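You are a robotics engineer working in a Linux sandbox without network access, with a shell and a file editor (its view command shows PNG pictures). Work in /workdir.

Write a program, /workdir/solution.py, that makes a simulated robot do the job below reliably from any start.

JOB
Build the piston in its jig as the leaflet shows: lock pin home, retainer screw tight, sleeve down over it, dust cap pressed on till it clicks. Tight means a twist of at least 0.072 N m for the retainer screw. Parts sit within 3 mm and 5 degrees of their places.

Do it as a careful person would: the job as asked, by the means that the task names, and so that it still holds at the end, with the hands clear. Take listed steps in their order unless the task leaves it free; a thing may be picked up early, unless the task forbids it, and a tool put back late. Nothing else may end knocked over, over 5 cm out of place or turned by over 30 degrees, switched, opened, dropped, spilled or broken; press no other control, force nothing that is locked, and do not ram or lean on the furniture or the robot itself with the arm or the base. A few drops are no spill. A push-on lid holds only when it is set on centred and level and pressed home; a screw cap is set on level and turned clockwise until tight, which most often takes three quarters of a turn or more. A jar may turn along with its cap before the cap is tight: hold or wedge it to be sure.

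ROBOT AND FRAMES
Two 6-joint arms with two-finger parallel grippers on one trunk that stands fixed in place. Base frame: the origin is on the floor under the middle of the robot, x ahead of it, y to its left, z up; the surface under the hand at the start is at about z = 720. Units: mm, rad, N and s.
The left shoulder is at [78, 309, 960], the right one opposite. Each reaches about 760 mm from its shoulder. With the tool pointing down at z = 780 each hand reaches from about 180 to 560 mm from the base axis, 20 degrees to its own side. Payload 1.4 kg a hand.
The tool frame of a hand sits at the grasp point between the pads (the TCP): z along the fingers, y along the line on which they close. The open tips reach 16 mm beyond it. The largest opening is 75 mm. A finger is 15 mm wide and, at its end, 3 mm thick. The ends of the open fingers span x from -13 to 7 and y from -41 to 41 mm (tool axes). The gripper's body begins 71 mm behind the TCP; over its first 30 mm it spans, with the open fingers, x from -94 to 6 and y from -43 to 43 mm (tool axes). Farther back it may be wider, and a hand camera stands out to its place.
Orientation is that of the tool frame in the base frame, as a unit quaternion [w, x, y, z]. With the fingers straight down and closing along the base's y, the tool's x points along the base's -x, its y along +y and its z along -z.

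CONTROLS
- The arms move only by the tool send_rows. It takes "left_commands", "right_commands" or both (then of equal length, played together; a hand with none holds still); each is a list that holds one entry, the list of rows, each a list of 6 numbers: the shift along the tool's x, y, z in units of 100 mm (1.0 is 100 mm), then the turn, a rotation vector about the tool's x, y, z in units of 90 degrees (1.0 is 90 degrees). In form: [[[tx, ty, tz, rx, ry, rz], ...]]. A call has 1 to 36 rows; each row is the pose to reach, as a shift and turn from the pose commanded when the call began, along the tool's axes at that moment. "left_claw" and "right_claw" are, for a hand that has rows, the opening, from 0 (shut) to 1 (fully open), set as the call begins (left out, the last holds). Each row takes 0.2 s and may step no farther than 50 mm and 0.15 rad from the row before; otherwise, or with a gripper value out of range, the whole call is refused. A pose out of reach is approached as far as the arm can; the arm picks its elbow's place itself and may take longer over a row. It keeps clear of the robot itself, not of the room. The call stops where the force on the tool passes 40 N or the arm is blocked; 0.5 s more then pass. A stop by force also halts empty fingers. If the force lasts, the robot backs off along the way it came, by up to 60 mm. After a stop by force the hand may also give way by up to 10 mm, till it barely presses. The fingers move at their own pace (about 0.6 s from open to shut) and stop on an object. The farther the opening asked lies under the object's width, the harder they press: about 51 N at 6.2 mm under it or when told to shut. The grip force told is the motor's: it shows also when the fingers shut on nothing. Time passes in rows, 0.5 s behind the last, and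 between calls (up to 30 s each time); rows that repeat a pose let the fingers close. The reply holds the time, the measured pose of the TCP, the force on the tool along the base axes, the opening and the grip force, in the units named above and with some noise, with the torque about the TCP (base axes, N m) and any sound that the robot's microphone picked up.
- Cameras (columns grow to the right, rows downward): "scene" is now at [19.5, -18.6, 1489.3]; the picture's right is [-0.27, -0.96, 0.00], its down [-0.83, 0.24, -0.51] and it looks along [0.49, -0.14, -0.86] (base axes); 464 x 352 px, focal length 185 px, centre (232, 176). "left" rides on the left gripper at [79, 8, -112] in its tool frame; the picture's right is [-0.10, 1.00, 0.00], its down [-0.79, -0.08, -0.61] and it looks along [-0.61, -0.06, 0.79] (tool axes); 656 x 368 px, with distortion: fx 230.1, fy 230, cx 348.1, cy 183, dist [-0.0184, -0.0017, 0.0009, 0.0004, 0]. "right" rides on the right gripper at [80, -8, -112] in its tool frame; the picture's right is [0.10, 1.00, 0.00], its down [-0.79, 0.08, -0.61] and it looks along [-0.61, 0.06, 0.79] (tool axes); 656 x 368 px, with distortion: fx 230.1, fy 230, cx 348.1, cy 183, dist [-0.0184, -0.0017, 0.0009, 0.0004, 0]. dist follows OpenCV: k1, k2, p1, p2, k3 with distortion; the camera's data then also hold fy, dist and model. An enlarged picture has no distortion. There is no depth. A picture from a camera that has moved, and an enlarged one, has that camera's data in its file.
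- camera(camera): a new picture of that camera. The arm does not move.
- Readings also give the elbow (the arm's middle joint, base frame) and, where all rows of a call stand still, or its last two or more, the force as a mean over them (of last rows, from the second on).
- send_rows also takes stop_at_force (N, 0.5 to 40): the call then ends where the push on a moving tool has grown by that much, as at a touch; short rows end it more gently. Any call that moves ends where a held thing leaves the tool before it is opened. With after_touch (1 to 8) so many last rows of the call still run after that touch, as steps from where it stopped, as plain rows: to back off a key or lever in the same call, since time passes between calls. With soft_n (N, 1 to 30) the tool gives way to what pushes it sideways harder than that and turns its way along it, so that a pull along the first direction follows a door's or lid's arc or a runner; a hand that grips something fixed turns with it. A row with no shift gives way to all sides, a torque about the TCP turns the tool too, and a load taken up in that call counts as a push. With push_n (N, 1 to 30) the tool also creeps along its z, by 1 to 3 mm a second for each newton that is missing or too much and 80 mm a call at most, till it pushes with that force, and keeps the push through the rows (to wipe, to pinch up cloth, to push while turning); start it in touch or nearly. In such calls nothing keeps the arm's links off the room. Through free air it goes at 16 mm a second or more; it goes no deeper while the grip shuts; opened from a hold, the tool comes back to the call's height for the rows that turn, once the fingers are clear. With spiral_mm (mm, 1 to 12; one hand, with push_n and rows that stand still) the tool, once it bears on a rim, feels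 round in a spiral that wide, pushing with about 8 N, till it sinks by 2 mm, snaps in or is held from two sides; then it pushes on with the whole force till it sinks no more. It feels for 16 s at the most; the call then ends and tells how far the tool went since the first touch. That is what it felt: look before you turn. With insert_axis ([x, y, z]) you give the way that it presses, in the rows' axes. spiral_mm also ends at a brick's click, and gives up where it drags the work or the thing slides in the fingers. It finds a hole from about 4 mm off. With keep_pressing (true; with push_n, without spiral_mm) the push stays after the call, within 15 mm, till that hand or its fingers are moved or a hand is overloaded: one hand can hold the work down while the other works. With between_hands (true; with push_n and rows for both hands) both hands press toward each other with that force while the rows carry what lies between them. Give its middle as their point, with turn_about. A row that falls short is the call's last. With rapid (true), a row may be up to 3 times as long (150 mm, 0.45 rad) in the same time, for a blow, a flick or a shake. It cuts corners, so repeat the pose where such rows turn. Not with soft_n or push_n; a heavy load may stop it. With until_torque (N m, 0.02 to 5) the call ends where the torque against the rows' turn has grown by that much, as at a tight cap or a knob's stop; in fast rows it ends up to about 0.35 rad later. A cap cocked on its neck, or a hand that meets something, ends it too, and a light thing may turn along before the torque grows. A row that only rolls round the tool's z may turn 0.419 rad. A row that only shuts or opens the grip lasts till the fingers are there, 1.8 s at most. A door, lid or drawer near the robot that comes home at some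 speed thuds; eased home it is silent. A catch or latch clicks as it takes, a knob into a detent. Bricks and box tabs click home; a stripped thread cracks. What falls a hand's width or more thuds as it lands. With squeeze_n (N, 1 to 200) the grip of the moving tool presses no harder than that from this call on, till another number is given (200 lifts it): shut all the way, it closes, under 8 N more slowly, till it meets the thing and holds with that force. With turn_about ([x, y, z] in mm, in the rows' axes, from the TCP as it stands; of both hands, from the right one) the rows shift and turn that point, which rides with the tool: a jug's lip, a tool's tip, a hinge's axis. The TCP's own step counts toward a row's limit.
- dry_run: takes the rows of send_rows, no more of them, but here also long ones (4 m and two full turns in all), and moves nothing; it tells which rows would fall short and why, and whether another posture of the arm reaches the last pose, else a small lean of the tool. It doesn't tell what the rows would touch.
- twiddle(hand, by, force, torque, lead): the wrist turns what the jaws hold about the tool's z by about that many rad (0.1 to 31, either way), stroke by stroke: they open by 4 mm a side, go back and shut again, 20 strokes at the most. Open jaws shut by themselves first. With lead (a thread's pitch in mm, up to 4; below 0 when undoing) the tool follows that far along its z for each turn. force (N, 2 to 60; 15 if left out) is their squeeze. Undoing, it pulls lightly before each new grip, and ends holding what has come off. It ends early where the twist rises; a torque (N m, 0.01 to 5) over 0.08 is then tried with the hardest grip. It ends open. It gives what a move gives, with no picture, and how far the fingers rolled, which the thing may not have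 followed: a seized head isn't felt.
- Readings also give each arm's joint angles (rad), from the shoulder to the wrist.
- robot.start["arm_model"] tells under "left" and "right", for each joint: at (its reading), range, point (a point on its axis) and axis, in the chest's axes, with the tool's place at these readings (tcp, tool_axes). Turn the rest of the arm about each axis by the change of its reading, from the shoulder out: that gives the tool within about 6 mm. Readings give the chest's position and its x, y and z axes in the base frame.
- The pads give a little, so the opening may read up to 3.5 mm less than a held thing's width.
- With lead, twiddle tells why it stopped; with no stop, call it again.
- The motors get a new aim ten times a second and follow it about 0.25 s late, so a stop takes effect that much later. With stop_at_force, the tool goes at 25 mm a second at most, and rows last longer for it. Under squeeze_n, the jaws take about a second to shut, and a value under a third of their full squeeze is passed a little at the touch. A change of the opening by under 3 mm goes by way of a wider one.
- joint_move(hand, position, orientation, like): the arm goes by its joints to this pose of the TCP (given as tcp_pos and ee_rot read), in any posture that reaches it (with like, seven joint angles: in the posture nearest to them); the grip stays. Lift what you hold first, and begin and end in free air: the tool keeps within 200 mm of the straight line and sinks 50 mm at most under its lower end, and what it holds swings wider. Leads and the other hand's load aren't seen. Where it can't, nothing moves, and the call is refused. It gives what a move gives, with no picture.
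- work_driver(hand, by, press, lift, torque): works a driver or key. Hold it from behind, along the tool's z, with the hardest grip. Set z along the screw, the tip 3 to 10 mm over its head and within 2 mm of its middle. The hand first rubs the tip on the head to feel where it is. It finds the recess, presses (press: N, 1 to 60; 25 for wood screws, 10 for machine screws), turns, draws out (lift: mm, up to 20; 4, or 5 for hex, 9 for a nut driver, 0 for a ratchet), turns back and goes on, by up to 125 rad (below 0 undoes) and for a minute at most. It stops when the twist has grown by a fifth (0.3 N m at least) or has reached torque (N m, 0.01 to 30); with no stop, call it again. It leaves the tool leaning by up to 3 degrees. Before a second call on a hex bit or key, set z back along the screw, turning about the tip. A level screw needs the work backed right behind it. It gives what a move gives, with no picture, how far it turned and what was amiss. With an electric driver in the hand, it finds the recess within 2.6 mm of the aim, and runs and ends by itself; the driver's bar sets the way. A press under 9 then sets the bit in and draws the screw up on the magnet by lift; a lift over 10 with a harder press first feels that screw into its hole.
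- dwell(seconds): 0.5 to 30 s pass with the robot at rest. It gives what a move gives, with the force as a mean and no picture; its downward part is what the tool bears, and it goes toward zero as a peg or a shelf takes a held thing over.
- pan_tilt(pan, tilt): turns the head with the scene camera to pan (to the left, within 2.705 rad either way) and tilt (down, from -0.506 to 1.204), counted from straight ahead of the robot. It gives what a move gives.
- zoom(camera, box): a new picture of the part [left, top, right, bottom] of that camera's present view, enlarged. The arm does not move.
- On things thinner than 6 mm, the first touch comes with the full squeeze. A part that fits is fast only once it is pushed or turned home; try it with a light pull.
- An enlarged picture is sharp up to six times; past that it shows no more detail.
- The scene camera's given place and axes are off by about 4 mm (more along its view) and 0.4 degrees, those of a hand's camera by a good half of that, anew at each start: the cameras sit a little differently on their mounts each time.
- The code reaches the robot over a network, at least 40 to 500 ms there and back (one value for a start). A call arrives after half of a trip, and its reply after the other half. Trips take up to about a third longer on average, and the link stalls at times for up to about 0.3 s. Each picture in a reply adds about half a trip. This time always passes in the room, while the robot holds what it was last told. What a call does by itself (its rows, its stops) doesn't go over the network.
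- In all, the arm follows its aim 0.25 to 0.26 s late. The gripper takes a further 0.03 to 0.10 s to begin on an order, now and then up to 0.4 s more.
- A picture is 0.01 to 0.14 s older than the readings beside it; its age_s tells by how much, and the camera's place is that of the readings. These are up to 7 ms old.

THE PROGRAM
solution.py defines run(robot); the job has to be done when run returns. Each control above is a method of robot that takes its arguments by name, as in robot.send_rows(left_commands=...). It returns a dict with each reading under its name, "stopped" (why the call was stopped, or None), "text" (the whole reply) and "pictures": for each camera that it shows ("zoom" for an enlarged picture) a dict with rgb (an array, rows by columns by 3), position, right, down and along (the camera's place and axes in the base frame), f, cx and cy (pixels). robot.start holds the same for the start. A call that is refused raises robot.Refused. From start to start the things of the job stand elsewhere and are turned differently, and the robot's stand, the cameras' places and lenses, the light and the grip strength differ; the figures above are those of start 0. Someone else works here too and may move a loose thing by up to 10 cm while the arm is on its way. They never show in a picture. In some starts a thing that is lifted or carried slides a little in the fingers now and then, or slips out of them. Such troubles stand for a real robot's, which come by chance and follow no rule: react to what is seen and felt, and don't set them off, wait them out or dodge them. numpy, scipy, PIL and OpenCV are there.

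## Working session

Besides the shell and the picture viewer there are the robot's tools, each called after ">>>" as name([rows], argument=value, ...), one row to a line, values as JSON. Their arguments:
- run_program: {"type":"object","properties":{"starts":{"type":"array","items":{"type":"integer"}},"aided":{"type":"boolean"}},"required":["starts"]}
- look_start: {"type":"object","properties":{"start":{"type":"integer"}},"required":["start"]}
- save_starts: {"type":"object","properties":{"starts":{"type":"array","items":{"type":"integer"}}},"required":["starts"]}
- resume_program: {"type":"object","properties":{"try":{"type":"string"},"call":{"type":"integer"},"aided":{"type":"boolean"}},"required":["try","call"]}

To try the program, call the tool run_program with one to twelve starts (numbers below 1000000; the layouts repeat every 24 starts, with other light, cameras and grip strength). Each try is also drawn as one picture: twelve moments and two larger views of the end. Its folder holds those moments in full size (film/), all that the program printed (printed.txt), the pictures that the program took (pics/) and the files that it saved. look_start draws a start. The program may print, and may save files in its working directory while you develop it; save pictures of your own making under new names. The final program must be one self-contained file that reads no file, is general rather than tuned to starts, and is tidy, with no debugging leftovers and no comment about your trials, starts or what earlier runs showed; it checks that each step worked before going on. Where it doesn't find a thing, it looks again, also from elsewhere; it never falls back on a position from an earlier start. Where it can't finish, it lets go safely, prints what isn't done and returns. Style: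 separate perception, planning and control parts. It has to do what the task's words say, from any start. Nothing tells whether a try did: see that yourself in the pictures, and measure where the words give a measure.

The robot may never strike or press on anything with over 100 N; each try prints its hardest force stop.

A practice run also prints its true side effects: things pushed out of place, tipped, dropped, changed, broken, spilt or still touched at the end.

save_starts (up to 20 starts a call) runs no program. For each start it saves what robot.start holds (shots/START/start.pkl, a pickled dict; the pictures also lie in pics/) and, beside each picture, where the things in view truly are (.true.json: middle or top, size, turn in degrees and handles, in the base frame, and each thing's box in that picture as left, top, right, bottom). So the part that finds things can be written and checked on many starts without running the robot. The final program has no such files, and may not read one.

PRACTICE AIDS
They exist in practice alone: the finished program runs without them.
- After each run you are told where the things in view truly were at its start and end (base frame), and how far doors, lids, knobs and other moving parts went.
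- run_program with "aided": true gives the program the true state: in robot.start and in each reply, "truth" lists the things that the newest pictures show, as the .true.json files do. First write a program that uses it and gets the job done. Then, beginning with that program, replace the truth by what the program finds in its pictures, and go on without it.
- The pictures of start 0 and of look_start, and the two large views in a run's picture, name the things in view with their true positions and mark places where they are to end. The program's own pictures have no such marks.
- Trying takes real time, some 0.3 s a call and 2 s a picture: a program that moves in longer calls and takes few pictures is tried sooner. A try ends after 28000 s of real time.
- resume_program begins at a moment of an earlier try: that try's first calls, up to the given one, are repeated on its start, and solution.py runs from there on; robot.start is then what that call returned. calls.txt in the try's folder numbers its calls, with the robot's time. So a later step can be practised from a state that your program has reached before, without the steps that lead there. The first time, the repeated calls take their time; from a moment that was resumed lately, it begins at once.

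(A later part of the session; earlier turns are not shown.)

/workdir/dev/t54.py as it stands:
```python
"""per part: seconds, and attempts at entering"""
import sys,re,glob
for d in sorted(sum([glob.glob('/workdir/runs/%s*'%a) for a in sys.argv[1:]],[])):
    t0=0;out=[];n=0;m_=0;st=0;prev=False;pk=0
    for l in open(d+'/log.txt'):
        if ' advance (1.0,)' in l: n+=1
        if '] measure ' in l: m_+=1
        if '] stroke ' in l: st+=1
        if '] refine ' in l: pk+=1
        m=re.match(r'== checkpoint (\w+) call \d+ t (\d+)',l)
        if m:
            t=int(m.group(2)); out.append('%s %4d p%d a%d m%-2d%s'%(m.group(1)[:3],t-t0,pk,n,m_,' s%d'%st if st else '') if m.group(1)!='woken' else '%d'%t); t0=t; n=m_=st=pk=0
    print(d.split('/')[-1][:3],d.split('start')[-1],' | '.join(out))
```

>>> run_program(starts=[72,74,76,77,78,79,80,81,83,84,86,87])

```text
start 72: the program ran to its end; ended at 1575 s after 748 calls; force stops 0; side effects: none; picture: runs/035_start72/film.png
truly, at the start (base frame, mm): piston rod middle [392.0, -110.0, 741.0], turned 134.0 degrees; lock pin middle [450.0, 129.0, 729.0], turned -172.0 degrees; cup seal middle [421.0, -346.0, 745.0], turned -57.0 degrees; cup retainer middle [465.0, -413.0, 745.0], turned -57.0 degrees; flanged sleeve middle [620.0, 140.0, 746.0], turned -94.0 degrees; retainer screw middle [528.0, -54.0, 728.0], turned 20.0 degrees; dust cap middle [557.0, 221.0, 730.0], turned 96.0 degrees; white seal board middle [435.0, -367.0, 733.0], turned -57.0 degrees; electric cross screwdriver middle [599.0, -400.0, 879.0], turned -90.0 degrees; electric cross screwdriver shaft middle [600.0, -400.0, 775.0], turned to -0.0 degrees (shut 0.0, open 360.0); piston fork middle [580.0, 50.0, 758.0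], turned -90.0 degrees
truly, at the end (base frame, mm): piston rod middle [520.0, -150.0, 773.0], turned 91.0 degrees; lock pin middle [505.0, -150.0, 753.0], turned -91.0 degrees; flanged sleeve middle [519.0, -150.0, 804.0], turned -112.0 degrees; retainer screw middle [520.0, -150.0, 813.0], turned -63.0 degrees; dust cap middle [519.0, -150.0, 835.0], turned 66.0 degrees; white seal board middle [435.0, -367.0, 733.0], turned -57.0 degrees; electric cross screwdriver middle [599.0, -400.0, 879.0], turned -90.0 degrees; way bar (green end pushed in: it drives in; red: o middle [594.0, -400.0, 828.0], slid to 5.0 (shut -5.0, open 5.0); electric cross screwdriver shaft middle [600.0, -400.0, 775.0], turned to -0.0 degrees (shut 0.0, open 360.0)
truly, parts that move: electric cross screwdriver shaft turns from 0 (shut) to 360 (open) degrees: -0 at the start, -0 to -0 on the way, -0 at the end; way bar (green end pushed in: it drives in; red: o slides from -5 (shut) to 5 (open) mm: 5 at the start, 5 to 5 on the way, 5 at the end
[748] MOUNTED ['jig', 'rod', 'pin', 'seal', 'retainer', 'screw', 'sleeve', 'cap'] t 1575

start 74: the program ran to its end; ended at 1817 s after 698 calls; force stops 0; side effects: none; picture: runs/035_start74/film.png
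truly, at the start (base frame, mm): piston rod middle [633.0, -2.0, 741.0], turned 125.0 degrees; lock pin middle [550.0, 127.0, 729.0], turned 91.0 degrees; cup seal middle [412.0, -380.0, 745.0], turned -120.0 degrees; cup retainer middle [372.0, -449.0, 745.0], turned -120.0 degrees; flanged sleeve middle [540.0, 279.0, 746.0], turned -120.0 degrees; retainer screw middle [427.0, -265.0, 728.0], turned -9.0 degrees; dust cap middle [248.0, -12.0, 730.0], turned -77.0 degrees; electric cross screwdriver middle [549.0, -400.0, 879.0], turned -90.0 degrees; white seal board middle [400.0, -401.0, 733.0], turned -120.0 degrees; piston fork middle [530.0, 50.0, 758.0], turned -90.0 degrees; electric cross screwdriver shaft middle [550.0, -400.0, 775.0], turned to -0.0 degrees (shut 0.0, open 360.0)
truly, at the end (base frame, mm): piston rod middle [470.0, -150.0, 773.0], turned 89.0 degrees; lock pin middle [455.0, -150.0, 753.0], turned -91.0 degrees; flanged sleeve middle [469.0, -150.0, 804.0], turned -167.0 degrees; retainer screw middle [470.0, -150.0, 813.0], turned -80.0 degrees; dust cap middle [469.0, -150.0, 835.0], turned -131.0 degrees; white seal board middle [400.0, -401.0, 733.0], turned -120.0 degrees; electric cross screwdriver middle [549.0, -400.0, 879.0], turned -90.0 degrees; way bar (green end pushed in: it drives in; red: o middle [544.0, -400.0, 828.0], slid to 5.0 (shut -5.0, open 5.0); electric cross screwdriver shaft middle [550.0, -400.0, 775.0], turned to -0.0 degrees (shut 0.0, open 360.0)
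truly, parts that move: electric cross screwdriver shaft turns from 0 (shut) to 360 (open) degrees: -0 at the start, -0 to -0 on the way, -0 at the end; way bar (green end pushed in: it drives in; red: o slides from -5 (shut) to 5 (open) mm: 5 at the start, 5 to 5 on the way, 5 at the end
[698] MOUNTED ['jig', 'rod', 'pin', 'seal', 'retainer', 'screw', 'sleeve', 'cap'] t 1816

start 76: the program ran to its end; ended at 1617 s after 690 calls; force stops 0; side effects: none; picture: runs/035_start76/film.png
truly, at the start (base frame, mm): piston rod middle [714.0, 178.0, 741.0], turned -143.0 degrees; lock pin middle [397.0, -10.0, 729.0], turned -172.0 degrees; cup seal middle [416.0, -287.0, 745.0], turned -97.0 degrees; cup retainer middle [407.0, -366.0, 745.0], turned -97.0 degrees; flanged sleeve middle [473.0, 316.0, 746.0], turned -46.0 degrees; retainer screw middle [522.0, -408.0, 728.0], turned 131.0 degrees; dust cap middle [468.0, 115.0, 730.0], turned 26.0 degrees; white seal board middle [413.0, -312.0, 733.0], turned -97.0 degrees; electric cross screwdriver middle [599.0, -350.0, 879.0], turned -90.0 degrees; way bar (green end pushed in: it drives in; red: o middle [594.0, -350.0, 828.0], slid to 5.0 (shut -5.0, open 5.0); piston fork middle [580.0, 100.0, 758.0], turned -90.0 degrees; electric cross screwdriver shaft middle [600.0, -350.0, 775.0], turned to -0.0 degrees (shut 0.0, open 360.0)
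truly, at the end (base frame, mm): lock pin middle [505.0, -99.0, 753.0], turned -90.0 degrees; cup seal middle [520.0, -100.0, 810.0], turned -80.0 degrees; flanged sleeve middle [521.0, -99.0, 804.0], turned -87.0 degrees; retainer screw middle [520.0, -100.0, 813.0], turned 31.0 degrees; dust cap middle [521.0, -99.0, 836.0], turned -1.0 degrees; white seal board middle [413.0, -312.0, 733.0], turned -97.0 degrees; electric cross screwdriver middle [599.0, -350.0, 879.0], turned -90.0 degrees; way bar (green end pushed in: it drives in; red: o middle [594.0, -350.0, 828.0], slid to 5.0 (shut -5.0, open 5.0); electric cross screwdriver shaft middle [600.0, -350.0, 775.0], turned to -0.0 degrees (shut 0.0, open 360.0)
truly, parts that move: way bar (green end pushed in: it drives in; red: o slides from -5 (shut) to 5 (open) mm: 5 at the start, 5 to 5 on the way, 5 at the end; electric cross screwdriver shaft turns from 0 (shut) to 360 (open) degrees: -0 at the start, -0 to -0 on the way, -0 at the end
[690] MOUNTED ['jig', 'rod', 'pin', 'seal', 'retainer', 'screw', 'sleeve', 'cap'] t 1617

start 77: the program ran to its end; ended at 1533 s after 696 calls; force stops 0; side effects: none; picture: runs/035_start77/film.png
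truly, at the start (base frame, mm): piston rod middle [572.0, -141.0, 741.0], turned -155.0 degrees; lock pin middle [378.0, -38.0, 731.0], turned -34.0 degrees; cup seal middle [424.0, -391.0, 745.0], turned -67.0 degrees; cup retainer middle [455.0, -465.0, 745.0], turned -67.0 degrees; flanged sleeve middle [395.0, 120.0, 746.0], turned 153.0 degrees; retainer screw middle [301.0, -193.0, 728.0], turned 20.0 degrees; dust cap middle [573.0, 170.0, 730.0], turned -87.0 degrees; electric cross screwdriver middle [549.0, -400.0, 879.0], turned -90.0 degrees; way bar (green end pushed in: it drives in; red: o middle [544.0, -400.0, 828.0], slid to 5.0 (shut -5.0, open 5.0); piston fork middle [530.0, 50.0, 758.0], turned -90.0 degrees; white seal board middle [434.0, -414.0, 733.0], turned -67.0 degrees; electric cross screwdriver shaft middle [550.0, -400.0, 775.0], turned to -0.0 degrees (shut 0.0, open 360.0)
truly, at the end (base frame, mm): piston rod middle [470.0, -150.0, 773.0], turned 88.0 degrees; lock pin middle [455.0, -149.0, 753.0], turned -90.0 degrees; cup seal middle [470.0, -149.0, 810.0], turned -20.0 degrees; cup retainer middle [470.0, -150.0, 813.0], turned 53.0 degrees; flanged sleeve middle [470.0, -149.0, 804.0], turned 149.0 degrees; retainer screw middle [470.0, -150.0, 813.0], turned -79.0 degrees; dust cap middle [470.0, -149.0, 835.0], turned -109.0 degrees; electric cross screwdriver middle [549.0, -400.0, 879.0], turned -90.0 degrees; white seal board middle [434.0, -414.0, 733.0], turned -67.0 degrees; way bar (green end pushed in: it drives in; red: o middle [544.0, -400.0, 828.0], slid to 5.0 (shut -5.0, open 5.0); electric cross screwdriver shaft middle [550.0, -400.0, 775.0], turned to -0.0 degrees (shut 0.0, open 360.0)
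truly, parts that move: way bar (green end pushed in: it drives in; red: o slides from -5 (shut) to 5 (open) mm: 5 at the start, 5 to 5 on the way, 5 at the end; electric cross screwdriver shaft turns from 0 (shut) to 360 (open) degrees: -0 at the start, -0 to -0 on the way, -0 at the end
[189] pin: the pin has turned too far in the fingers
[696] MOUNTED ['jig', 'rod', 'pin', 'seal', 'retainer', 'screw', 'sleeve', 'cap'] t 1533

start 78: the program ran to its end; ended at 1733 s after 705 calls; force stops 0; side effects: none; picture: runs/035_start78/film.png
truly, at the start (base frame, mm): piston rod middle [519.0, -216.0, 741.0], turned -5.0 degrees; lock pin middle [343.0, -70.0, 729.0], turned 22.0 degrees; cup seal middle [295.0, -239.0, 745.0], turned -87.0 degrees; cup retainer middle [300.0, -319.0, 745.0], turned -87.0 degrees; flanged sleeve middle [327.0, 184.0, 746.0], turned -169.0 degrees; dust cap middle [570.0, 197.0, 730.0], turned -14.0 degrees; white seal board middle [297.0, -264.0, 733.0], turned -87.0 degrees; piston fork middle [530.0, 100.0, 758.0], turned -90.0 degrees; electric cross screwdriver middle [549.0, -350.0, 879.0], turned -90.0 degrees; way bar (green end pushed in: it drives in; red: o middle [544.0, -350.0, 828.0], slid to 5.0 (shut -5.0, open 5.0); electric cross screwdriver shaft middle [550.0, -350.0, 775.0], turned to -0.0 degrees (shut 0.0, open 360.0)
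truly, at the end (base frame, mm): piston rod middle [470.0, -100.0, 773.0], turned -91.0 degrees; lock pin middle [455.0, -99.0, 753.0], turned -90.0 degrees; cup seal middle [470.0, -100.0, 810.0], turned -121.0 degrees; cup retainer middle [469.0, -100.0, 813.0], turned -59.0 degrees; flanged sleeve middle [469.0, -100.0, 804.0], turned 166.0 degrees; dust cap middle [469.0, -100.0, 835.0], turned -50.0 degrees; white seal board middle [297.0, -264.0, 733.0], turned -87.0 degrees; electric cross screwdriver middle [549.0, -350.0, 879.0], turned -90.0 degrees; way bar (green end pushed in: it drives in; red: o middle [544.0, -350.0, 828.0], slid to 5.0 (shut -5.0, open 5.0); electric cross screwdriver shaft middle [550.0, -350.0, 775.0], turned to -0.0 degrees (shut 0.0, open 360.0)
truly, parts that move: way bar (green end pushed in: it drives in; red: o slides from -5 (shut) to 5 (open) mm: 5 at the start, 5 to 5 on the way, 5 at the end; electric cross screwdriver shaft turns from 0 (shut) to 360 (open) degrees: -0 at the start, -0 to -0 on the way, -0 at the end
[277] retainer: the right arm was stopped: stopped in row 13 (right hand): the held thing left the tool; the commanded pose is now the measured one
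[278] retainer: the retainer slipped out of the fingers
[705] MOUNTED ['jig', 'rod', 'pin', 'seal', 'retainer', 'screw', 'sleeve', 'cap'] t 1733

start 79: the program ran to its end; ended at 1541 s after 713 calls; force stops 0; side effects: none; picture: runs/035_start79/film.png
truly, at the start (base frame, mm): piston rod middle [502.0, 196.0, 741.0], turned -1.0 degrees; lock pin middle [640.0, -88.0, 729.0], turned -47.0 degrees; cup seal middle [429.0, -375.0, 745.0], turned -117.0 degrees; cup retainer middle [392.0, -446.0, 745.0], turned -117.0 degrees; flanged sleeve middle [395.0, -154.0, 746.0], turned -60.0 degrees; retainer screw middle [459.0, -54.0, 728.0], turned 104.0 degrees; dust cap middle [295.0, 48.0, 730.0], turned -81.0 degrees; white seal board middle [417.0, -398.0, 733.0], turned -117.0 degrees
truly, at the end (base frame, mm): piston rod middle [520.0, -150.0, 773.0], turned -92.0 degrees; lock pin middle [505.0, -150.0, 753.0], turned -91.0 degrees; flanged sleeve middle [520.0, -149.0, 804.0], turned -107.0 degrees; retainer screw middle [520.0, -150.0, 813.0], turned -20.0 degrees; dust cap middle [520.0, -149.0, 835.0], turned -133.0 degrees; white seal board middle [417.0, -398.0, 733.0], turned -117.0 degrees; electric cross screwdriver middle [599.0, -400.0, 879.0], turned -90.0 degrees; way bar (green end pushed in: it drives in; red: o middle [594.0, -400.0, 828.0], slid to 5.0 (shut -5.0, open 5.0); electric cross screwdriver shaft middle [600.0, -400.0, 775.0], turned to -0.0 degrees (shut 0.0, open 360.0)
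truly, parts that move: way bar (green end pushed in: it drives in; red: o slides from -5 (shut) to 5 (open) mm: 5 at the start, 5 to 5 on the way, 5 at the end; electric cross screwdriver shaft turns from 0 (shut) to 360 (open) degrees: -0 at the start, -0 to -0 on the way, -0 at the end
[713] MOUNTED ['jig', 'rod', 'pin', 'seal', 'retainer', 'screw', 'sleeve', 'cap'] t 1541

start 80: the program ran to its end; ended at 1670 s after 724 calls; force stops 0; side effects: none; picture: runs/035_start80/film.png
truly, at the start (base frame, mm): piston rod middle [411.0, -120.0, 741.0], turned 59.0 degrees; lock pin middle [279.0, 3.0, 729.0], turned -142.0 degrees; cup seal middle [491.0, -382.0, 745.0], turned -104.0 degrees; cup retainer middle [471.0, -460.0, 745.0], turned -104.0 degrees; flanged sleeve middle [607.0, -59.0, 746.0], turned -84.0 degrees; retainer screw middle [515.0, -247.0, 728.0], turned 124.0 degrees; dust cap middle [344.0, 227.0, 730.0], turned 65.0 degrees; electric cross screwdriver middle [599.0, -400.0, 879.0], turned -90.0 degrees; white seal board middle [484.0, -407.0, 733.0], turned -104.0 degrees; way bar (green end pushed in: it drives in; red: o middle [594.0, -400.0, 828.0], slid to 5.0 (shut -5.0, open 5.0); electric cross screwdriver shaft middle [600.0, -400.0, 775.0], turned to -0.0 degrees (shut 0.0, open 360.0); piston fork middle [580.0, 50.0, 758.0], turned -90.0 degrees
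truly, at the end (base frame, mm): piston rod middle [521.0, -150.0, 773.0], turned -90.0 degrees; lock pin middle [505.0, -150.0, 753.0], turned -91.0 degrees; cup seal middle [520.0, -150.0, 810.0], turned -78.0 degrees; cup retainer middle [520.0, -150.0, 813.0], turned -48.0 degrees; flanged sleeve middle [519.0, -150.0, 804.0], turned -74.0 degrees; dust cap middle [519.0, -150.0, 835.0], turned 24.0 degrees; white seal board middle [484.0, -407.0, 733.0], turned -104.0 degrees; electric cross screwdriver middle [599.0, -400.0, 879.0], turned -90.0 degrees; way bar (green end pushed in: it drives in; red: o middle [594.0, -400.0, 828.0], slid to 5.0 (shut -5.0, open 5.0); electric cross screwdriver shaft middle [600.0, -400.0, 775.0], turned to -0.0 degrees (shut 0.0, open 360.0)
truly, parts that move: way bar (green end pushed in: it drives in; red: o slides from -5 (shut) to 5 (open) mm: 5 at the start, 5 to 5 on the way, 5 at the end; electric cross screwdriver shaft turns from 0 (shut) to 360 (open) degrees: -0 at the start, -0 to -0 on the way, -0 at the end
[724] MOUNTED ['jig', 'rod', 'pin', 'seal', 'retainer', 'screw', 'sleeve', 'cap'] t 1670

start 81: the program ran to its end; ended at 1970 s after 815 calls; force stops 0; side effects: none; picture: runs/035_start81/film.png
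truly, at the start (base frame, mm): piston rod middle [288.0, -153.0, 741.0], turned -171.0 degrees; lock pin middle [618.0, -252.0, 729.0], turned 0.0 degrees; cup seal middle [397.0, -331.0, 745.0], turned -123.0 degrees; cup retainer middle [353.0, -398.0, 745.0], turned -123.0 degrees; flanged sleeve middle [476.0, 73.0, 746.0], turned -77.0 degrees; retainer screw middle [406.0, -43.0, 728.0], turned 14.0 degrees; dust cap middle [622.0, 143.0, 730.0], turned 71.0 degrees; white seal board middle [383.0, -352.0, 733.0], turned -123.0 degrees; electric cross screwdriver middle [599.0, -400.0, 879.0], turned -90.0 degrees; way bar (green end pushed in: it drives in; red: o middle [594.0, -400.0, 828.0], slid to 5.0 (shut -5.0, open 5.0); electric cross screwdriver shaft middle [600.0, -400.0, 775.0], turned to -0.0 degrees (shut 0.0, open 360.0)
truly, at the end (base frame, mm): piston rod middle [521.0, -150.0, 773.0], turned 90.0 degrees; lock pin middle [504.0, -150.0, 753.0], turned -91.0 degrees; cup seal middle [520.0, -150.0, 810.0], turned -97.0 degrees; flanged sleeve middle [521.0, -150.0, 804.0], turned -168.0 degrees; retainer screw middle [521.0, -150.0, 813.0], turned -114.0 degrees; dust cap middle [521.0, -150.0, 835.0], turned 50.0 degrees; white seal board middle [383.0, -352.0, 733.0], turned -123.0 degrees; electric cross screwdriver middle [599.0, -400.0, 879.0], turned -90.0 degrees; way bar (green end pushed in: it drives in; red: o middle [594.0, -400.0, 828.0], slid to 5.0 (shut -5.0, open 5.0); electric cross screwdriver shaft middle [600.0, -400.0, 775.0], turned to -0.0 degrees (shut 0.0, open 360.0)
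truly, parts that move: way bar (green end pushed in: it drives in; red: o slides from -5 (shut) to 5 (open) mm: 5 at the start, 5 to 5 on the way, 5 at the end; electric cross screwdriver shaft turns from 0 (shut) to 360 (open) degrees: -0 at the start, -0 to -0 on the way, -0 at the end
[65] rod: the rod slipped out of the fingers
[648] sleeve: the sleeve slipped out of the fingers
[815] MOUNTED ['jig', 'rod', 'pin', 'seal', 'retainer', 'screw', 'sleeve', 'cap'] t 1970

start 83: the program ran to its end; ended at 1622 s after 744 calls; force stops 0; side effects: none; picture: runs/035_start83/film.png
truly, at the start (base frame, mm): piston rod middle [577.0, 287.0, 741.0], turned 178.0 degrees; lock pin middle [588.0, -103.0, 729.0], turned 20.0 degrees; cup seal middle [438.0, -317.0, 745.0], turned -54.0 degrees; cup retainer middle [485.0, -382.0, 745.0], turned -54.0 degrees; flanged sleeve middle [541.0, 208.0, 746.0], turned -81.0 degrees; retainer screw middle [484.0, -209.0, 728.0], turned -90.0 degrees; dust cap middle [361.0, 222.0, 730.0], turned 54.0 degrees; white seal board middle [453.0, -338.0, 733.0], turned -54.0 degrees; electric cross screwdriver middle [599.0, -350.0, 879.0], turned -90.0 degrees; way bar (green end pushed in: it drives in; red: o middle [594.0, -350.0, 828.0], slid to 5.0 (shut -5.0, open 5.0); electric cross screwdriver shaft middle [600.0, -350.0, 775.0], turned to -0.0 degrees (shut 0.0, open 360.0)
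truly, at the end (base frame, mm): lock pin middle [505.0, -99.0, 753.0], turned -90.0 degrees; cup seal middle [520.0, -99.0, 810.0], turned -44.0 degrees; cup retainer middle [520.0, -99.0, 813.0], turned -50.0 degrees; flanged sleeve middle [520.0, -99.0, 804.0], turned -107.0 degrees; retainer screw middle [520.0, -99.0, 813.0], turned -157.0 degrees; dust cap middle [520.0, -99.0, 835.0], turned 17.0 degrees; white seal board middle [453.0, -338.0, 733.0], turned -54.0 degrees; electric cross screwdriver middle [599.0, -350.0, 879.0], turned -90.0 degrees; way bar (green end pushed in: it drives in; red: o middle [594.0, -350.0, 828.0], slid to 5.0 (shut -5.0, open 5.0); electric cross screwdriver shaft middle [600.0, -350.0, 775.0], turned to -0.0 degrees (shut 0.0, open 360.0)
truly, parts that move: way bar (green end pushed in: it drives in; red: o slides from -5 (shut) to 5 (open) mm: 5 at the start, 5 to 5 on the way, 5 at the end; electric cross screwdriver shaft turns from 0 (shut) to 360 (open) degrees: -0 at the start, -0 to -0 on the way, -0 at the end
[744] MOUNTED ['jig', 'rod', 'pin', 'seal', 'retainer', 'screw', 'sleeve', 'cap'] t 1622

start 84: the program did not end by itself; ended at 434 s after 145 calls; force stops 0; side effects: pis pin is still touched; picture: runs/035_start84/film.png
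truly, at the start (base frame, mm): piston rod middle [545.0, -10.0, 744.0], turned -73.0 degrees; lock pin middle [628.0, -152.0, 729.0], turned -11.0 degrees; cup seal middle [383.0, -376.0, 745.0], turned -63.0 degrees; cup retainer middle [420.0, -447.0, 745.0], turned -63.0 degrees; flanged sleeve middle [326.0, -110.0, 746.0], turned 15.0 degrees; retainer screw middle [357.0, -249.0, 728.0], turned -138.0 degrees; dust cap middle [545.0, 176.0, 730.0], turned -134.0 degrees; electric cross screwdriver middle [549.0, -400.0, 879.0], turned -90.0 degrees; white seal board middle [395.0, -398.0, 733.0], turned -63.0 degrees; electric cross screwdriver shaft middle [550.0, -400.0, 775.0], turned to -0.0 degrees (shut 0.0, open 360.0); piston fork middle [530.0, 50.0, 758.0], turned -90.0 degrees
truly, at the end (base frame, mm): piston rod middle [470.0, -150.0, 773.0], turned 91.0 degrees; lock pin middle [382.0, -152.0, 748.0], turned -91.0 degrees; cup seal middle [383.0, -376.0, 745.0], turned -63.0 degrees; cup retainer middle [420.0, -447.0, 745.0], turned -63.0 degrees; flanged sleeve middle [326.0, -110.0, 746.0], turned 15.0 degrees; retainer screw middle [357.0, -249.0, 728.0], turned -138.0 degrees; dust cap middle [545.0, 176.0, 730.0], turned -134.0 degrees; white seal board middle [395.0, -398.0, 733.0], turned -63.0 degrees; piston fork middle [530.0, 50.0, 758.0], turned -90.0 degrees; electric cross screwdriver shaft middle [550.0, -400.0, 775.0], turned to -0.0 degrees (shut 0.0, open 360.0); electric cross screwdriver middle [549.0, -400.0, 879.0], turned -90.0 degrees; leaflet middle [790.0, -178.0, 853.0], turned -83.0 degrees
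truly, parts that move: electric cross screwdriver shaft turns from 0 (shut) to 360 (open) degrees: -0 at the start, -0 to -0 on the way, -0 at the end; way bar (green end pushed in: it drives in; red: o slides from -5 (shut) to 5 (open) mm: 5 at the start, 5 to 5 on the way, 5 at the end

start 86: the program ran to its end; ended at 1728 s after 762 calls; force stops 0; side effects: none; picture: runs/035_start86/film.png
truly, at the start (base frame, mm): piston rod middle [342.0, -149.0, 741.0], turned -17.0 degrees; lock pin middle [412.0, -52.0, 729.0], turned -168.0 degrees; cup seal middle [447.0, -332.0, 745.0], turned -92.0 degrees; cup retainer middle [445.0, -412.0, 745.0], turned -92.0 degrees; flanged sleeve middle [330.0, 203.0, 746.0], turned 15.0 degrees; dust cap middle [539.0, 285.0, 730.0], turned 124.0 degrees; white seal board middle [447.0, -357.0, 733.0], turned -92.0 degrees; electric cross screwdriver middle [599.0, -350.0, 879.0], turned -90.0 degrees; electric cross screwdriver shaft middle [600.0, -350.0, 775.0], turned to -0.0 degrees (shut 0.0, open 360.0); piston fork middle [580.0, 100.0, 758.0], turned -90.0 degrees
truly, at the end (base frame, mm): piston rod middle [520.0, -99.0, 773.0], turned -92.0 degrees; lock pin middle [505.0, -99.0, 753.0], turned -90.0 degrees; cup seal middle [520.0, -99.0, 810.0], turned -81.0 degrees; cup retainer middle [520.0, -99.0, 813.0], turned -51.0 degrees; flanged sleeve middle [520.0, -99.0, 804.0], turned -22.0 degrees; dust cap middle [520.0, -99.0, 835.0], turned 88.0 degrees; white seal board middle [447.0, -357.0, 733.0], turned -92.0 degrees; electric cross screwdriver middle [599.0, -350.0, 879.0], turned -90.0 degrees; way bar (green end pushed in: it drives in; red: o middle [594.0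, -350.0, 828.0], slid to 5.0 (shut -5.0, open 5.0); electric cross screwdriver shaft middle [600.0, -350.0, 775.0], turned to -0.0 degrees (shut 0.0, open 360.0)
truly, parts that move: electric cross screwdriver shaft turns from 0 (shut) to 360 (open) degrees: -0 at the start, -0 to -0 on the way, -0 at the end; way bar (green end pushed in: it drives in; red: o slides from -5 (shut) to 5 (open) mm: 5 at the start, 5 to 5 on the way, 5 at the end
[65] rod: the rod slipped out of the fingers
[762] MOUNTED ['jig', 'rod', 'pin', 'seal', 'retainer', 'screw', 'sleeve', 'cap'] t 1728

start 87: the program ran to its end; ended at 1666 s after 683 calls; force stops 0; side effects: none; picture: runs/035_start87/film.png
truly, at the start (base frame, mm): piston rod middle [395.0, 160.0, 741.0], turned 127.0 degrees; lock pin middle [537.0, 15.0, 729.0], turned -67.0 degrees; cup seal middle [324.0, -283.0, 745.0], turned -61.0 degrees; cup retainer middle [363.0, -353.0, 745.0], turned -61.0 degrees; flanged sleeve middle [470.0, -215.0, 746.0], turned -6.0 degrees; retainer screw middle [482.0, -475.0, 728.0], turned -15.0 degrees; dust cap middle [651.0, 166.0, 730.0], turned 38.0 degrees; white seal board middle [336.0, -305.0, 733.0], turned -61.0 degrees; electric cross screwdriver middle [549.0, -350.0, 879.0], turned -90.0 degrees; way bar (green end pushed in: it drives in; red: o middle [544.0, -350.0, 828.0], slid to 5.0 (shut -5.0, open 5.0); piston fork middle [530.0, 100.0, 758.0], turned -90.0 degrees; electric cross screwdriver shaft middle [550.0, -350.0, 775.0], turned to -0.0 degrees (shut 0.0, open 360.0); leaflet middle [730.0, -149.0, 853.0], turned -82.0 degrees
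truly, at the end (base frame, mm): piston rod middle [470.0, -100.0, 773.0], turned 88.0 degrees; lock pin middle [455.0, -100.0, 753.0], turned -91.0 degrees; cup seal middle [470.0, -100.0, 810.0], turned -26.0 degrees; cup retainer middle [470.0, -100.0, 813.0], turned 4.0 degrees; flanged sleeve middle [469.0, -100.0, 804.0], turned 14.0 degrees; retainer screw middle [470.0, -100.0, 813.0], turned -34.0 degrees; dust cap middle [469.0, -100.0, 835.0], turned 13.0 degrees; white seal board middle [336.0, -305.0, 733.0], turned -61.0 degrees; electric cross screwdriver middle [549.0, -350.0, 879.0], turned -90.0 degrees; way bar (green end pushed in: it drives in; red: o middle [544.0, -350.0, 828.0], slid to 5.0 (shut -5.0, open 5.0); electric cross screwdriver shaft middle [550.0, -350.0, 775.0], turned to -0.0 degrees (shut 0.0, open 360.0)
truly, parts that move: way bar (green end pushed in: it drives in; red: o slides from -5 (shut) to 5 (open) mm: 5 at the start, 5 to 5 on the way, 5 at the end; electric cross screwdriver shaft turns from 0 (shut) to 360 (open) degrees: -0 at the start, -0 to -0 on the way, -0 at the end
[131] pin: no free way for the right arm
[683] MOUNTED ['jig', 'rod', 'pin', 'seal', 'retainer', 'screw', 'sleeve', 'cap'] t 1666
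```

```bash
cd /workdir; d=runs/035_start84; ls -la --time-style=full-iso $d | head -20; ls -la --time-style=full-iso $d/v | tail -4; ls -la --time-style=full-iso $d/pics | tail -3; cat $d/printed.txt; tail -5 $d/calls.txt; tail -12 $d/log.txt | cut -c1-200; df -h /workdir /tmp; free -m; dmesg 2>/dev/null | tail -5; du -sh runs
```

```text
total 8148
drwxr-xr-x  5 agent agent    4096 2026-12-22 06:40:52.816668225 +0000 .
drwxr-xr-x 98 agent agent    4096 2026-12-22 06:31:03.784668225 +0000 ..
-rw-r--r--  1 agent agent    2729 1970-01-01 00:00:00.000000000 +0000 calls.txt
-rw-r--r--  1 agent agent 3456634 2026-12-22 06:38:36.220483769 +0000 ck_rod.pkl
-rw-r--r--  1 agent agent 3456151 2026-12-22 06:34:53.264668225 +0000 ck_woken.pkl
drwxr-xr-x  2 agent agent    4096 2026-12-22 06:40:52.548668225 +0000 film
-rw-r--r--  1 agent agent 1213590 1970-01-01 00:00:00.000000000 +0000 film.png
-rw-r--r--  1 agent agent   16792 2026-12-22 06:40:01.096668225 +0000 lag.txt
-rw-r--r--  1 agent agent    5769 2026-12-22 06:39:16.296668225 +0000 log.txt
drwxr-xr-x  2 agent agent    4096 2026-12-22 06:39:14.413112631 +0000 pics
-rw-r--r--  1 agent agent       0 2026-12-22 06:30:43.892668225 +0000 printed.txt
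-rw-r--r--  1 agent agent  154377 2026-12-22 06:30:43.350284377 +0000 solution.py
drwxr-xr-x  2 agent agent    4096 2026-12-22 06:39:16.304668225 +0000 v
-rw-r--r-- 1 agent agent 779678 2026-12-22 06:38:36.204668225 +0000 023_c125_done_rod_r.pkl
-rw-r--r-- 1 agent agent 779657 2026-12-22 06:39:04.372668225 +0000 024_c136_ex_pin_r.pkl
-rw-r--r-- 1 agent agent 779657 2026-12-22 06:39:09.077010655 +0000 025_c139_rf_pin_r.pkl
-rw-r--r-- 1 agent agent 779657 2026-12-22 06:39:16.310266871 +0000 026_c143_grip_pin_r.pkl
-rw-r--r-- 1 agent agent 261988 1970-01-01 00:00:00.000000000 +0000 170_zoom.png
-rw-r--r-- 1 agent agent    198 1970-01-01 00:00:00.000000000 +0000 174_zoom.json
-rw-r--r-- 1 agent agent 269652 1970-01-01 00:00:00.000000000 +0000 174_zoom.png
141 409.7 s send_rows
142 412.3 s send_rows
143 412.8 s zoom
144 428.2 s send_rows
145 433.9 s send_rows
== checkpoint rod call 125 t 363 cpu 68
== real 469
[133 381s] choose pin right hold 0 seat cost 8.0 spare 18 skew 0 tilt 18 slope 9 | tilt 36 slope 29
[134 389s] jaws r 75.0 -> 74.9
[136 396s] examine pin right  0.47 at [ 620.84 -143.34  729.51] [ 0.2   0.97 -0.11] moved [4.63 0.54 0.  ] turn [-0.13  0.03 -0.47] dz 0.4 scores [0.47 0.47]
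[137 402s] line r off [-0.7  -1.77  1.41] rot [-0.19  0.12 -0.66]
[138 404s] line r off [4.56 2.93 3.79] rot [ 0.29 -0.92  0.51]
[139 404s] refine pin score 0.49 seen 1.00 moved [-0.11  0.74  0.  ] turn [ 0.24 -0.03  0.17] dz -0.6
[140 407s] line r off [-1.27 -0.98 -0.94] rot [-0.17  0.18 -0.21]
[141 410s] jaws r 0 -> 20.8
[142 412s] line r off [ -6.26  -0.89 -12.07] rot [-0.4   1.58  0.1 ]
[143 412s]   load pin 1 edges [0.52] change [ 4.53 -1.   -0.7 ] [1.04 1.46 6.86] w 20.7
Filesystem      Size  Used Avail Use% Mounted on
/dev/vda        252G   19G   63G  23% /
/dev/vda        252G   19G   63G  23% /
               total        used        free      shared  buff/cache   available
Mem:            3987         388        2818          13        1045        3598
Swap:              0           0           0
17G	runs
```

```bash
cd /workdir; for d in runs/035*; do echo $d $(stat -c '%y' $d/solution.py | cut -c12-19) $(stat -c '%y' $d/ck_woken.pkl | cut -c12-19) $(stat -c '%y' $d/log.txt | cut -c12-19); done; python3 dev/t54.py 035; cat /sys/fs/cgroup/memory.events /sys/fs/cgroup/memory.max /sys/fs/cgroup/memory.peak 2>/dev/null
```

```text
runs/035_start72 06:30:23 06:33:58 07:04:19
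runs/035_start74 06:30:23 06:34:08 07:05:39
runs/035_start76 06:30:40 06:34:51 07:06:06
runs/035_start77 06:30:23 06:34:10 07:04:11
runs/035_start78 06:30:43 06:34:38 07:05:53
runs/035_start79 06:31:03 06:35:08 07:04:56
runs/035_start80 06:31:01 06:35:02 07:06:23
runs/035_start81 06:30:42 06:34:36 07:10:38
runs/035_start83 06:31:03 06:34:57 07:06:06
runs/035_start84 06:30:43 06:34:53 06:39:16
runs/035_start86 06:30:23 06:34:00 07:07:25
runs/035_start87 06:31:00 06:35:04 07:04:09
035 72 151 | rod  107 p1 a1 m5  | pin  165 p1 a1 m4  | sea   93 p1 a1 m3  | ret   74 p1 a1 m3  | scr  562 p1 a1 m3  s18 | sle  234 p1 a2 m10 | cap  175 p1 a1 m4 
035 74 168 | rod  250 p2 a1 m3  | pin  252 p2 a1 m4  | sea  104 p1 a1 m4  | ret  113 p1 a1 m4  | scr  583 p1 a1 m3  s18 | sle  125 p1 a1 m3  | cap  203 p1 a1 m3 
035 76 162 | rod  185 p2 a1 m5  | pin  155 p1 a1 m3  | sea   85 p1 a1 m3  | ret  124 p1 a1 m4  | scr  628 p1 a1 m3  s20 | sle  134 p1 a1 m5  | cap  129 p1 a1 m4 
035 77 164 | rod  100 p1 a1 m5  | pin  242 p1 a2 m8  | sea   94 p1 a1 m3  | ret   98 p1 a1 m3  | scr  530 p1 a1 m3  s18 | sle  125 p1 a1 m5  | cap  166 p1 a1 m4 
035 78 166 | rod  172 p2 a1 m3  | pin  203 p1 a1 m4  | sea  105 p1 a1 m4  | ret  176 p2 a1 m4  | scr  597 p1 a1 m3  s18 | sle  109 p1 a1 m4  | cap  188 p1 a1 m4 
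035 79 155 | rod  138 p2 a1 m4  | pin  177 p1 a1 m4  | sea   91 p1 a1 m3  | ret   91 p1 a1 m5  | scr  582 p1 a1 m4  s20 | sle  110 p1 a1 m4  | cap  181 p1 a1 m5 
035 80 160 | rod  127 p1 a1 m4  | pin  185 p1 a1 m4  | sea   95 p1 a1 m5  | ret  107 p1 a1 m5  | scr  621 p1 a1 m3  s18 | sle  201 p1 a1 m5  | cap  158 p1 a1 m3 
035 81 162 | rod  218 p2 a1 m5  | pin  271 p2 a1 m4  | sea   96 p1 a1 m4  | ret  101 p1 a1 m5  | scr  672 p1 a1 m4  s20 | sle  221 p2 a1 m5  | cap  209 p1 a1 m5 
035 83 148 | rod  152 p2 a1 m5  | pin  237 p2 a1 m5  | sea  107 p1 a1 m4  | ret  135 p1 a1 m3  | scr  546 p1 a1 m4  s18 | sle  112 p1 a1 m3  | cap  171 p1 a1 m4 
035 84 178 | rod  185 p2 a1 m3 
035 86 147 | rod  337 p3 a1 m6  | pin  178 p1 a1 m5  | sea   98 p1 a1 m4  | ret   78 p1 a1 m3  | scr  578 p1 a1 m4  s19 | sle  121 p1 a1 m4  | cap  177 p1 a1 m4 
035 87 165 | rod  131 p1 a1 m4  | pin  288 p2 a1 m3  | sea  108 p1 a1 m3  | ret  101 p1 a1 m3  | scr  554 p1 a1 m4  s18 | sle  120 p1 a1 m5  | cap  183 p1 a1 m3 
```

```bash
cd /workdir; ls; wc -l src/*.py; diff -rq src /tmp/src_035; cat src/40_planner.py
```

```text
build.py
dev
pics
runs
shots
solution.py
src
start0
    27 src/00_head.py
   109 src/10_geometry.py
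   135 src/20_shapes.py
   185 src/21_things.py
    77 src/22_kinematics.py
   244 src/23_parts.py
   102 src/24_arm_model.py
   287 src/30_vision.py
   132 src/31_find.py
   334 src/32_eyes.py
   156 src/40_planner.py
   229 src/41_grasps.py
   289 src/50_arm.py
   127 src/60_cell.py
   128 src/61_handling.py
   180 src/62_fitting.py
   101 src/70_job.py
  2842 total
# ======================================================================================================
# Planning
# ======================================================================================================

LEVERS = np.array([500, 500, 400, 280, 280, 170])
ROOM = [Prism(shift([0, 0, 700]), [183, 450, 200]), Prism(shift([0, 0, 1200]), [60, 60, 400], 60),
        Prism(shift([900, 0, 900]), [100, 900, 400])]
FAR = 60.0


class Planner:
    """Finds postures and ways that keep the arms clear of the things, of the room and of each other."""

    def __init__(self, bench, arms):
        self.bench, self.arms = bench, arms
        self.random = np.random.default_rng(0)

    def load_balls(self, arm):
        if arm.load is None:
            return NO_BALLS
        skin = place(arm.grip, self.bench.shapes[arm.load].skin)
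        return np.c_[skin, np.ones(len(skin))][::1 + len(skin) // 60]

    def taken_up_by(self, arm):
        """The balls that cover an arm where it is and where it is about to go."""
        spots, sizes = arm.model.balls(np.array([arm.posture, *arm.reserved]), arm.width, self.load_balls(arm))
        return spots.reshape(-1, 3), np.tile(sizes, len(spots))

    def clearance(self, arm, q, opening=None, extra=None, but=(), alone=False, slack=0.04):
        """For each posture, the least distance of arm, hand and load from all but the things in but (up to FAR).

        It is -FAR for a posture that has less than that slack to the ends of the arm's range.
        """
        q = np.atleast_2d(q)
        least = np.full(len(q), -FAR)
        ok = arm.kinematics.slack(q) > slack
        if ok.any():
            centres, radii = arm.model.balls(q[ok], arm.width if opening is None else opening,
                                             self.load_balls(arm) if extra is None else extra)
            gaps = np.minimum(centres[..., 2] - TABLE - radii, FAR)
            radii = np.broadcast_to(radii, gaps.shape)
            squares = (centres ** 2).sum(-1)
            for prism in self.bench.prisms(but) + ROOM:
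                middle = prism.pose[:3, 3]
                near = squares - 2 * centres @ middle + middle @ middle < (norm(prism.half) + radii + gaps) ** 2
                near[:, :3] = False
                if near.any():
                    gaps[near] = np.minimum(gaps[near], prism.distance(centres[near]) - radii[near])
            least[ok] = gaps.min(1)
            if not alone:
                spots, sizes = self.taken_up_by(arm.other)
                apart = np.sqrt(abs(squares[..., None] - 2 * centres @ spots.T + (spots ** 2).sum(1)))
                least[ok] = np.minimum(least[ok], (apart - sizes - radii[..., None]).min((1, 2)) - 10)
        return least

    def risk(self, arm, q, opening):
        """A cost for postures near to the things that a touch would upset; their places are known only from afar."""
        centres, radii = arm.model.balls(q, opening)
        prisms = self.bench.prisms([name for name in self.bench.poses if name not in ("driver", "leaflet")])
        gaps = np.min([(prism.distance(centres) - radii).min(1) for prism in prisms], 0, initial=FAR)
        return 4 * np.exp(-np.maximum(gaps, 0) / 5)

    def room(self, arm, q):
        """The clearance of postures that the arm is known to reach."""
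        return self.clearance(arm, q, slack=-0.5)

    def route(self, arm, goal, margin=25.0):
        """Postures that lead to the goal; close to both ends the margin shrinks to what is there."""
        ends = np.array([arm.posture, goal])
        poses, room = arm.model.tool(ends), self.room(arm, ends)
        nodes = np.vstack([ends, self.stopovers(arm, poses, margin)])
        lengths = norm((nodes[:, None] - nodes) * LEVERS, axis=2) + 30
        checked = set()
        for _ in range(150):
            total, previous = dijkstra(lengths, indices=0, return_predecessors=True)
            if total[1] > 1e6:
                break
            stops = [1]
            while stops[0]:
                stops.insert(0, previous[stops[0]])
            for a, b in zip(stops, stops[1:]):
                if (a, b) not in checked:
                    q = np.linspace(nodes[a], nodes[b], int(lengths[a, b] / 14) + 2)
                    away = norm(arm.model.tool(q)[:, None, :3, 3] - poses[:, :3, 3], axis=2)
                    if (self.room(arm, q) < np.minimum(margin, (room - 1.5 + 0.25 * away).min(1))).any():
                        lengths[a, b] = lengths[b, a] = 1e7
                        break
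                    checked.add((a, b))
            else:
                return nodes[stops[1:]]
        if margin > 15:
            return self.route(arm, goal, 14.0)
        raise NoWay(f"no free way for the {arm.side} arm")

    def stopovers(self, arm, ends, margin):
        """Free postures above and behind both ends of a way, and scattered between them."""
        random, count = self.random, 150
        inward = unit((arm.kinematics.base - ends[:, :3, 3]) * [1, 1, 0])
        near = [shift(up * Z + back * inward[i]) @ ends[i] for i in (0, 1) for up, back in
                ((30, 0), (60, 0), (110, 0), (180, 0), (40, 40), (90, 60), (160, 90), (0, 60), (30, 130))]
        near += [T @ shift(-back * Z) for T in ends for back in (40, 90)]
        poses = between(ends[0], ends[1], count - 1)
        poses[:, :3, :3] = rotation(np.outer(random.normal(0, 0.4, count), Z)) @ poses[:, :3, :3]
        poses[:, :3, 3] += random.normal(0, 90, (count, 3)) + 60 * Z + 70 * inward.mean(0)
        q = arm.model.solve(np.vstack([near, poses]), 1)
        needed = np.r_[np.full(len(near), min(margin, 8)), np.full(count, margin + 5)]
        return q[self.clearance(arm, q) > needed][:70]

    def viewpoints(self, arm, target, distances, margin=25.0, lift=(12, 26), but=(), count=1500):
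        """Free postures, and their cameras' places, from which the hand's camera sees a target past its fingers."""
        random = self.random
        wrist = random.uniform([-1.5, -1.0, -1.9], [0.3, 1.0, 1.9], (count, 3))
        R = spin(Z, bearing(target - arm.kinematics.base)) @ spin(Y, wrist[:, 0]) @ spin(X, wrist[:, 1]) @ spin(Z, wrist[:, 2]) @ DOWN
        aside, up = random.uniform(-0.3, 0.3, count), random.uniform(*lift, count) * DEG
        seen_at = unit(np.c_[aside, -np.tan(up), np.ones(count)]) * random.uniform(*distances, (count, 1))
        q = arm.model.solve(shift(target) @ R @ shift(-place(arm.model.mount, seen_at)), 1)
        q = q[self.clearance(arm, q, slack=0.1) > margin]
        eyes = (arm.model.tool(q) @ arm.model.mount)[:, :3, 3]
        clear = ~self.things_hide(eyes, target, but) & ~self.arm_hides(arm.other, eyes, target)
        return q[clear], eyes[clear]

    def lookout(self, arm, target, but):
        """A new posture from which a hand sees the target from low down and across the other hand's line of sight."""
        across = bearing(arm.other.camera[:3, 3] - target)
        for margin in (30, 18):
            q, eyes = self.viewpoints(arm, target, (165, 260), margin, but=but, count=3000)
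            if len(q):
                way = unit(eyes - target)
                cost = 2 * np.cos(bearing(way) - across) ** 2 + 6 * (way[:, 2] - 0.42) ** 2 + norm(eyes - target, axis=1) / 120
                cost += 2 * np.maximum(way[:, 0] - 0.2, 0) + 0.15 / arm.kinematics.slack(q)
                cost += np.exp(-(norm(eyes - arm.camera[:3, 3], axis=1) / 70) ** 2)
                return q[cost.argmin()]
        return None

    def overlook(self, target, distances, slope, but=()):
        """The hand, and its posture, that sees a spot on the table from most nearly that slope; None for both if none does."""
        best = (0.7, None, None)
        for arm in self.arms:
            q, eyes = self.viewpoints(arm, target, distances, 35, but=but)
            cost = abs(unit(eyes - target)[:, 2] - np.sin(slope)) + 0.03 / arm.kinematics.slack(q)
            if len(q) and cost.min() < best[0]:
                best = cost.min(), arm, q[cost.argmin()]
        return best[1:]

    def things_hide(self, eyes, target, but=()):
        """For which of the eyes a thing stands before the target."""
        lines = target + unit(eyes - target)[:, None] * np.arange(12, 130, 8)[:, None]
        return np.any([prism.distance(lines).min(1) < 2 for prism in self.bench.prisms(but)], 0)

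    @staticmethod
    def arm_hides(arm, eyes, target):
        ways = unit(eyes - target)
        spots, sizes = arm.model.balls(arm.posture, arm.width)
        along = np.clip(ways @ (spots - target).T, 0, norm(eyes - target, axis=1)[:, None])
        gaps = norm(target + along[..., None] * ways[:, None] - spots, axis=2) - sizes
        return ((gaps < np.minimum(6, 0.2 * along)) & (along > 4)).any(1)
```

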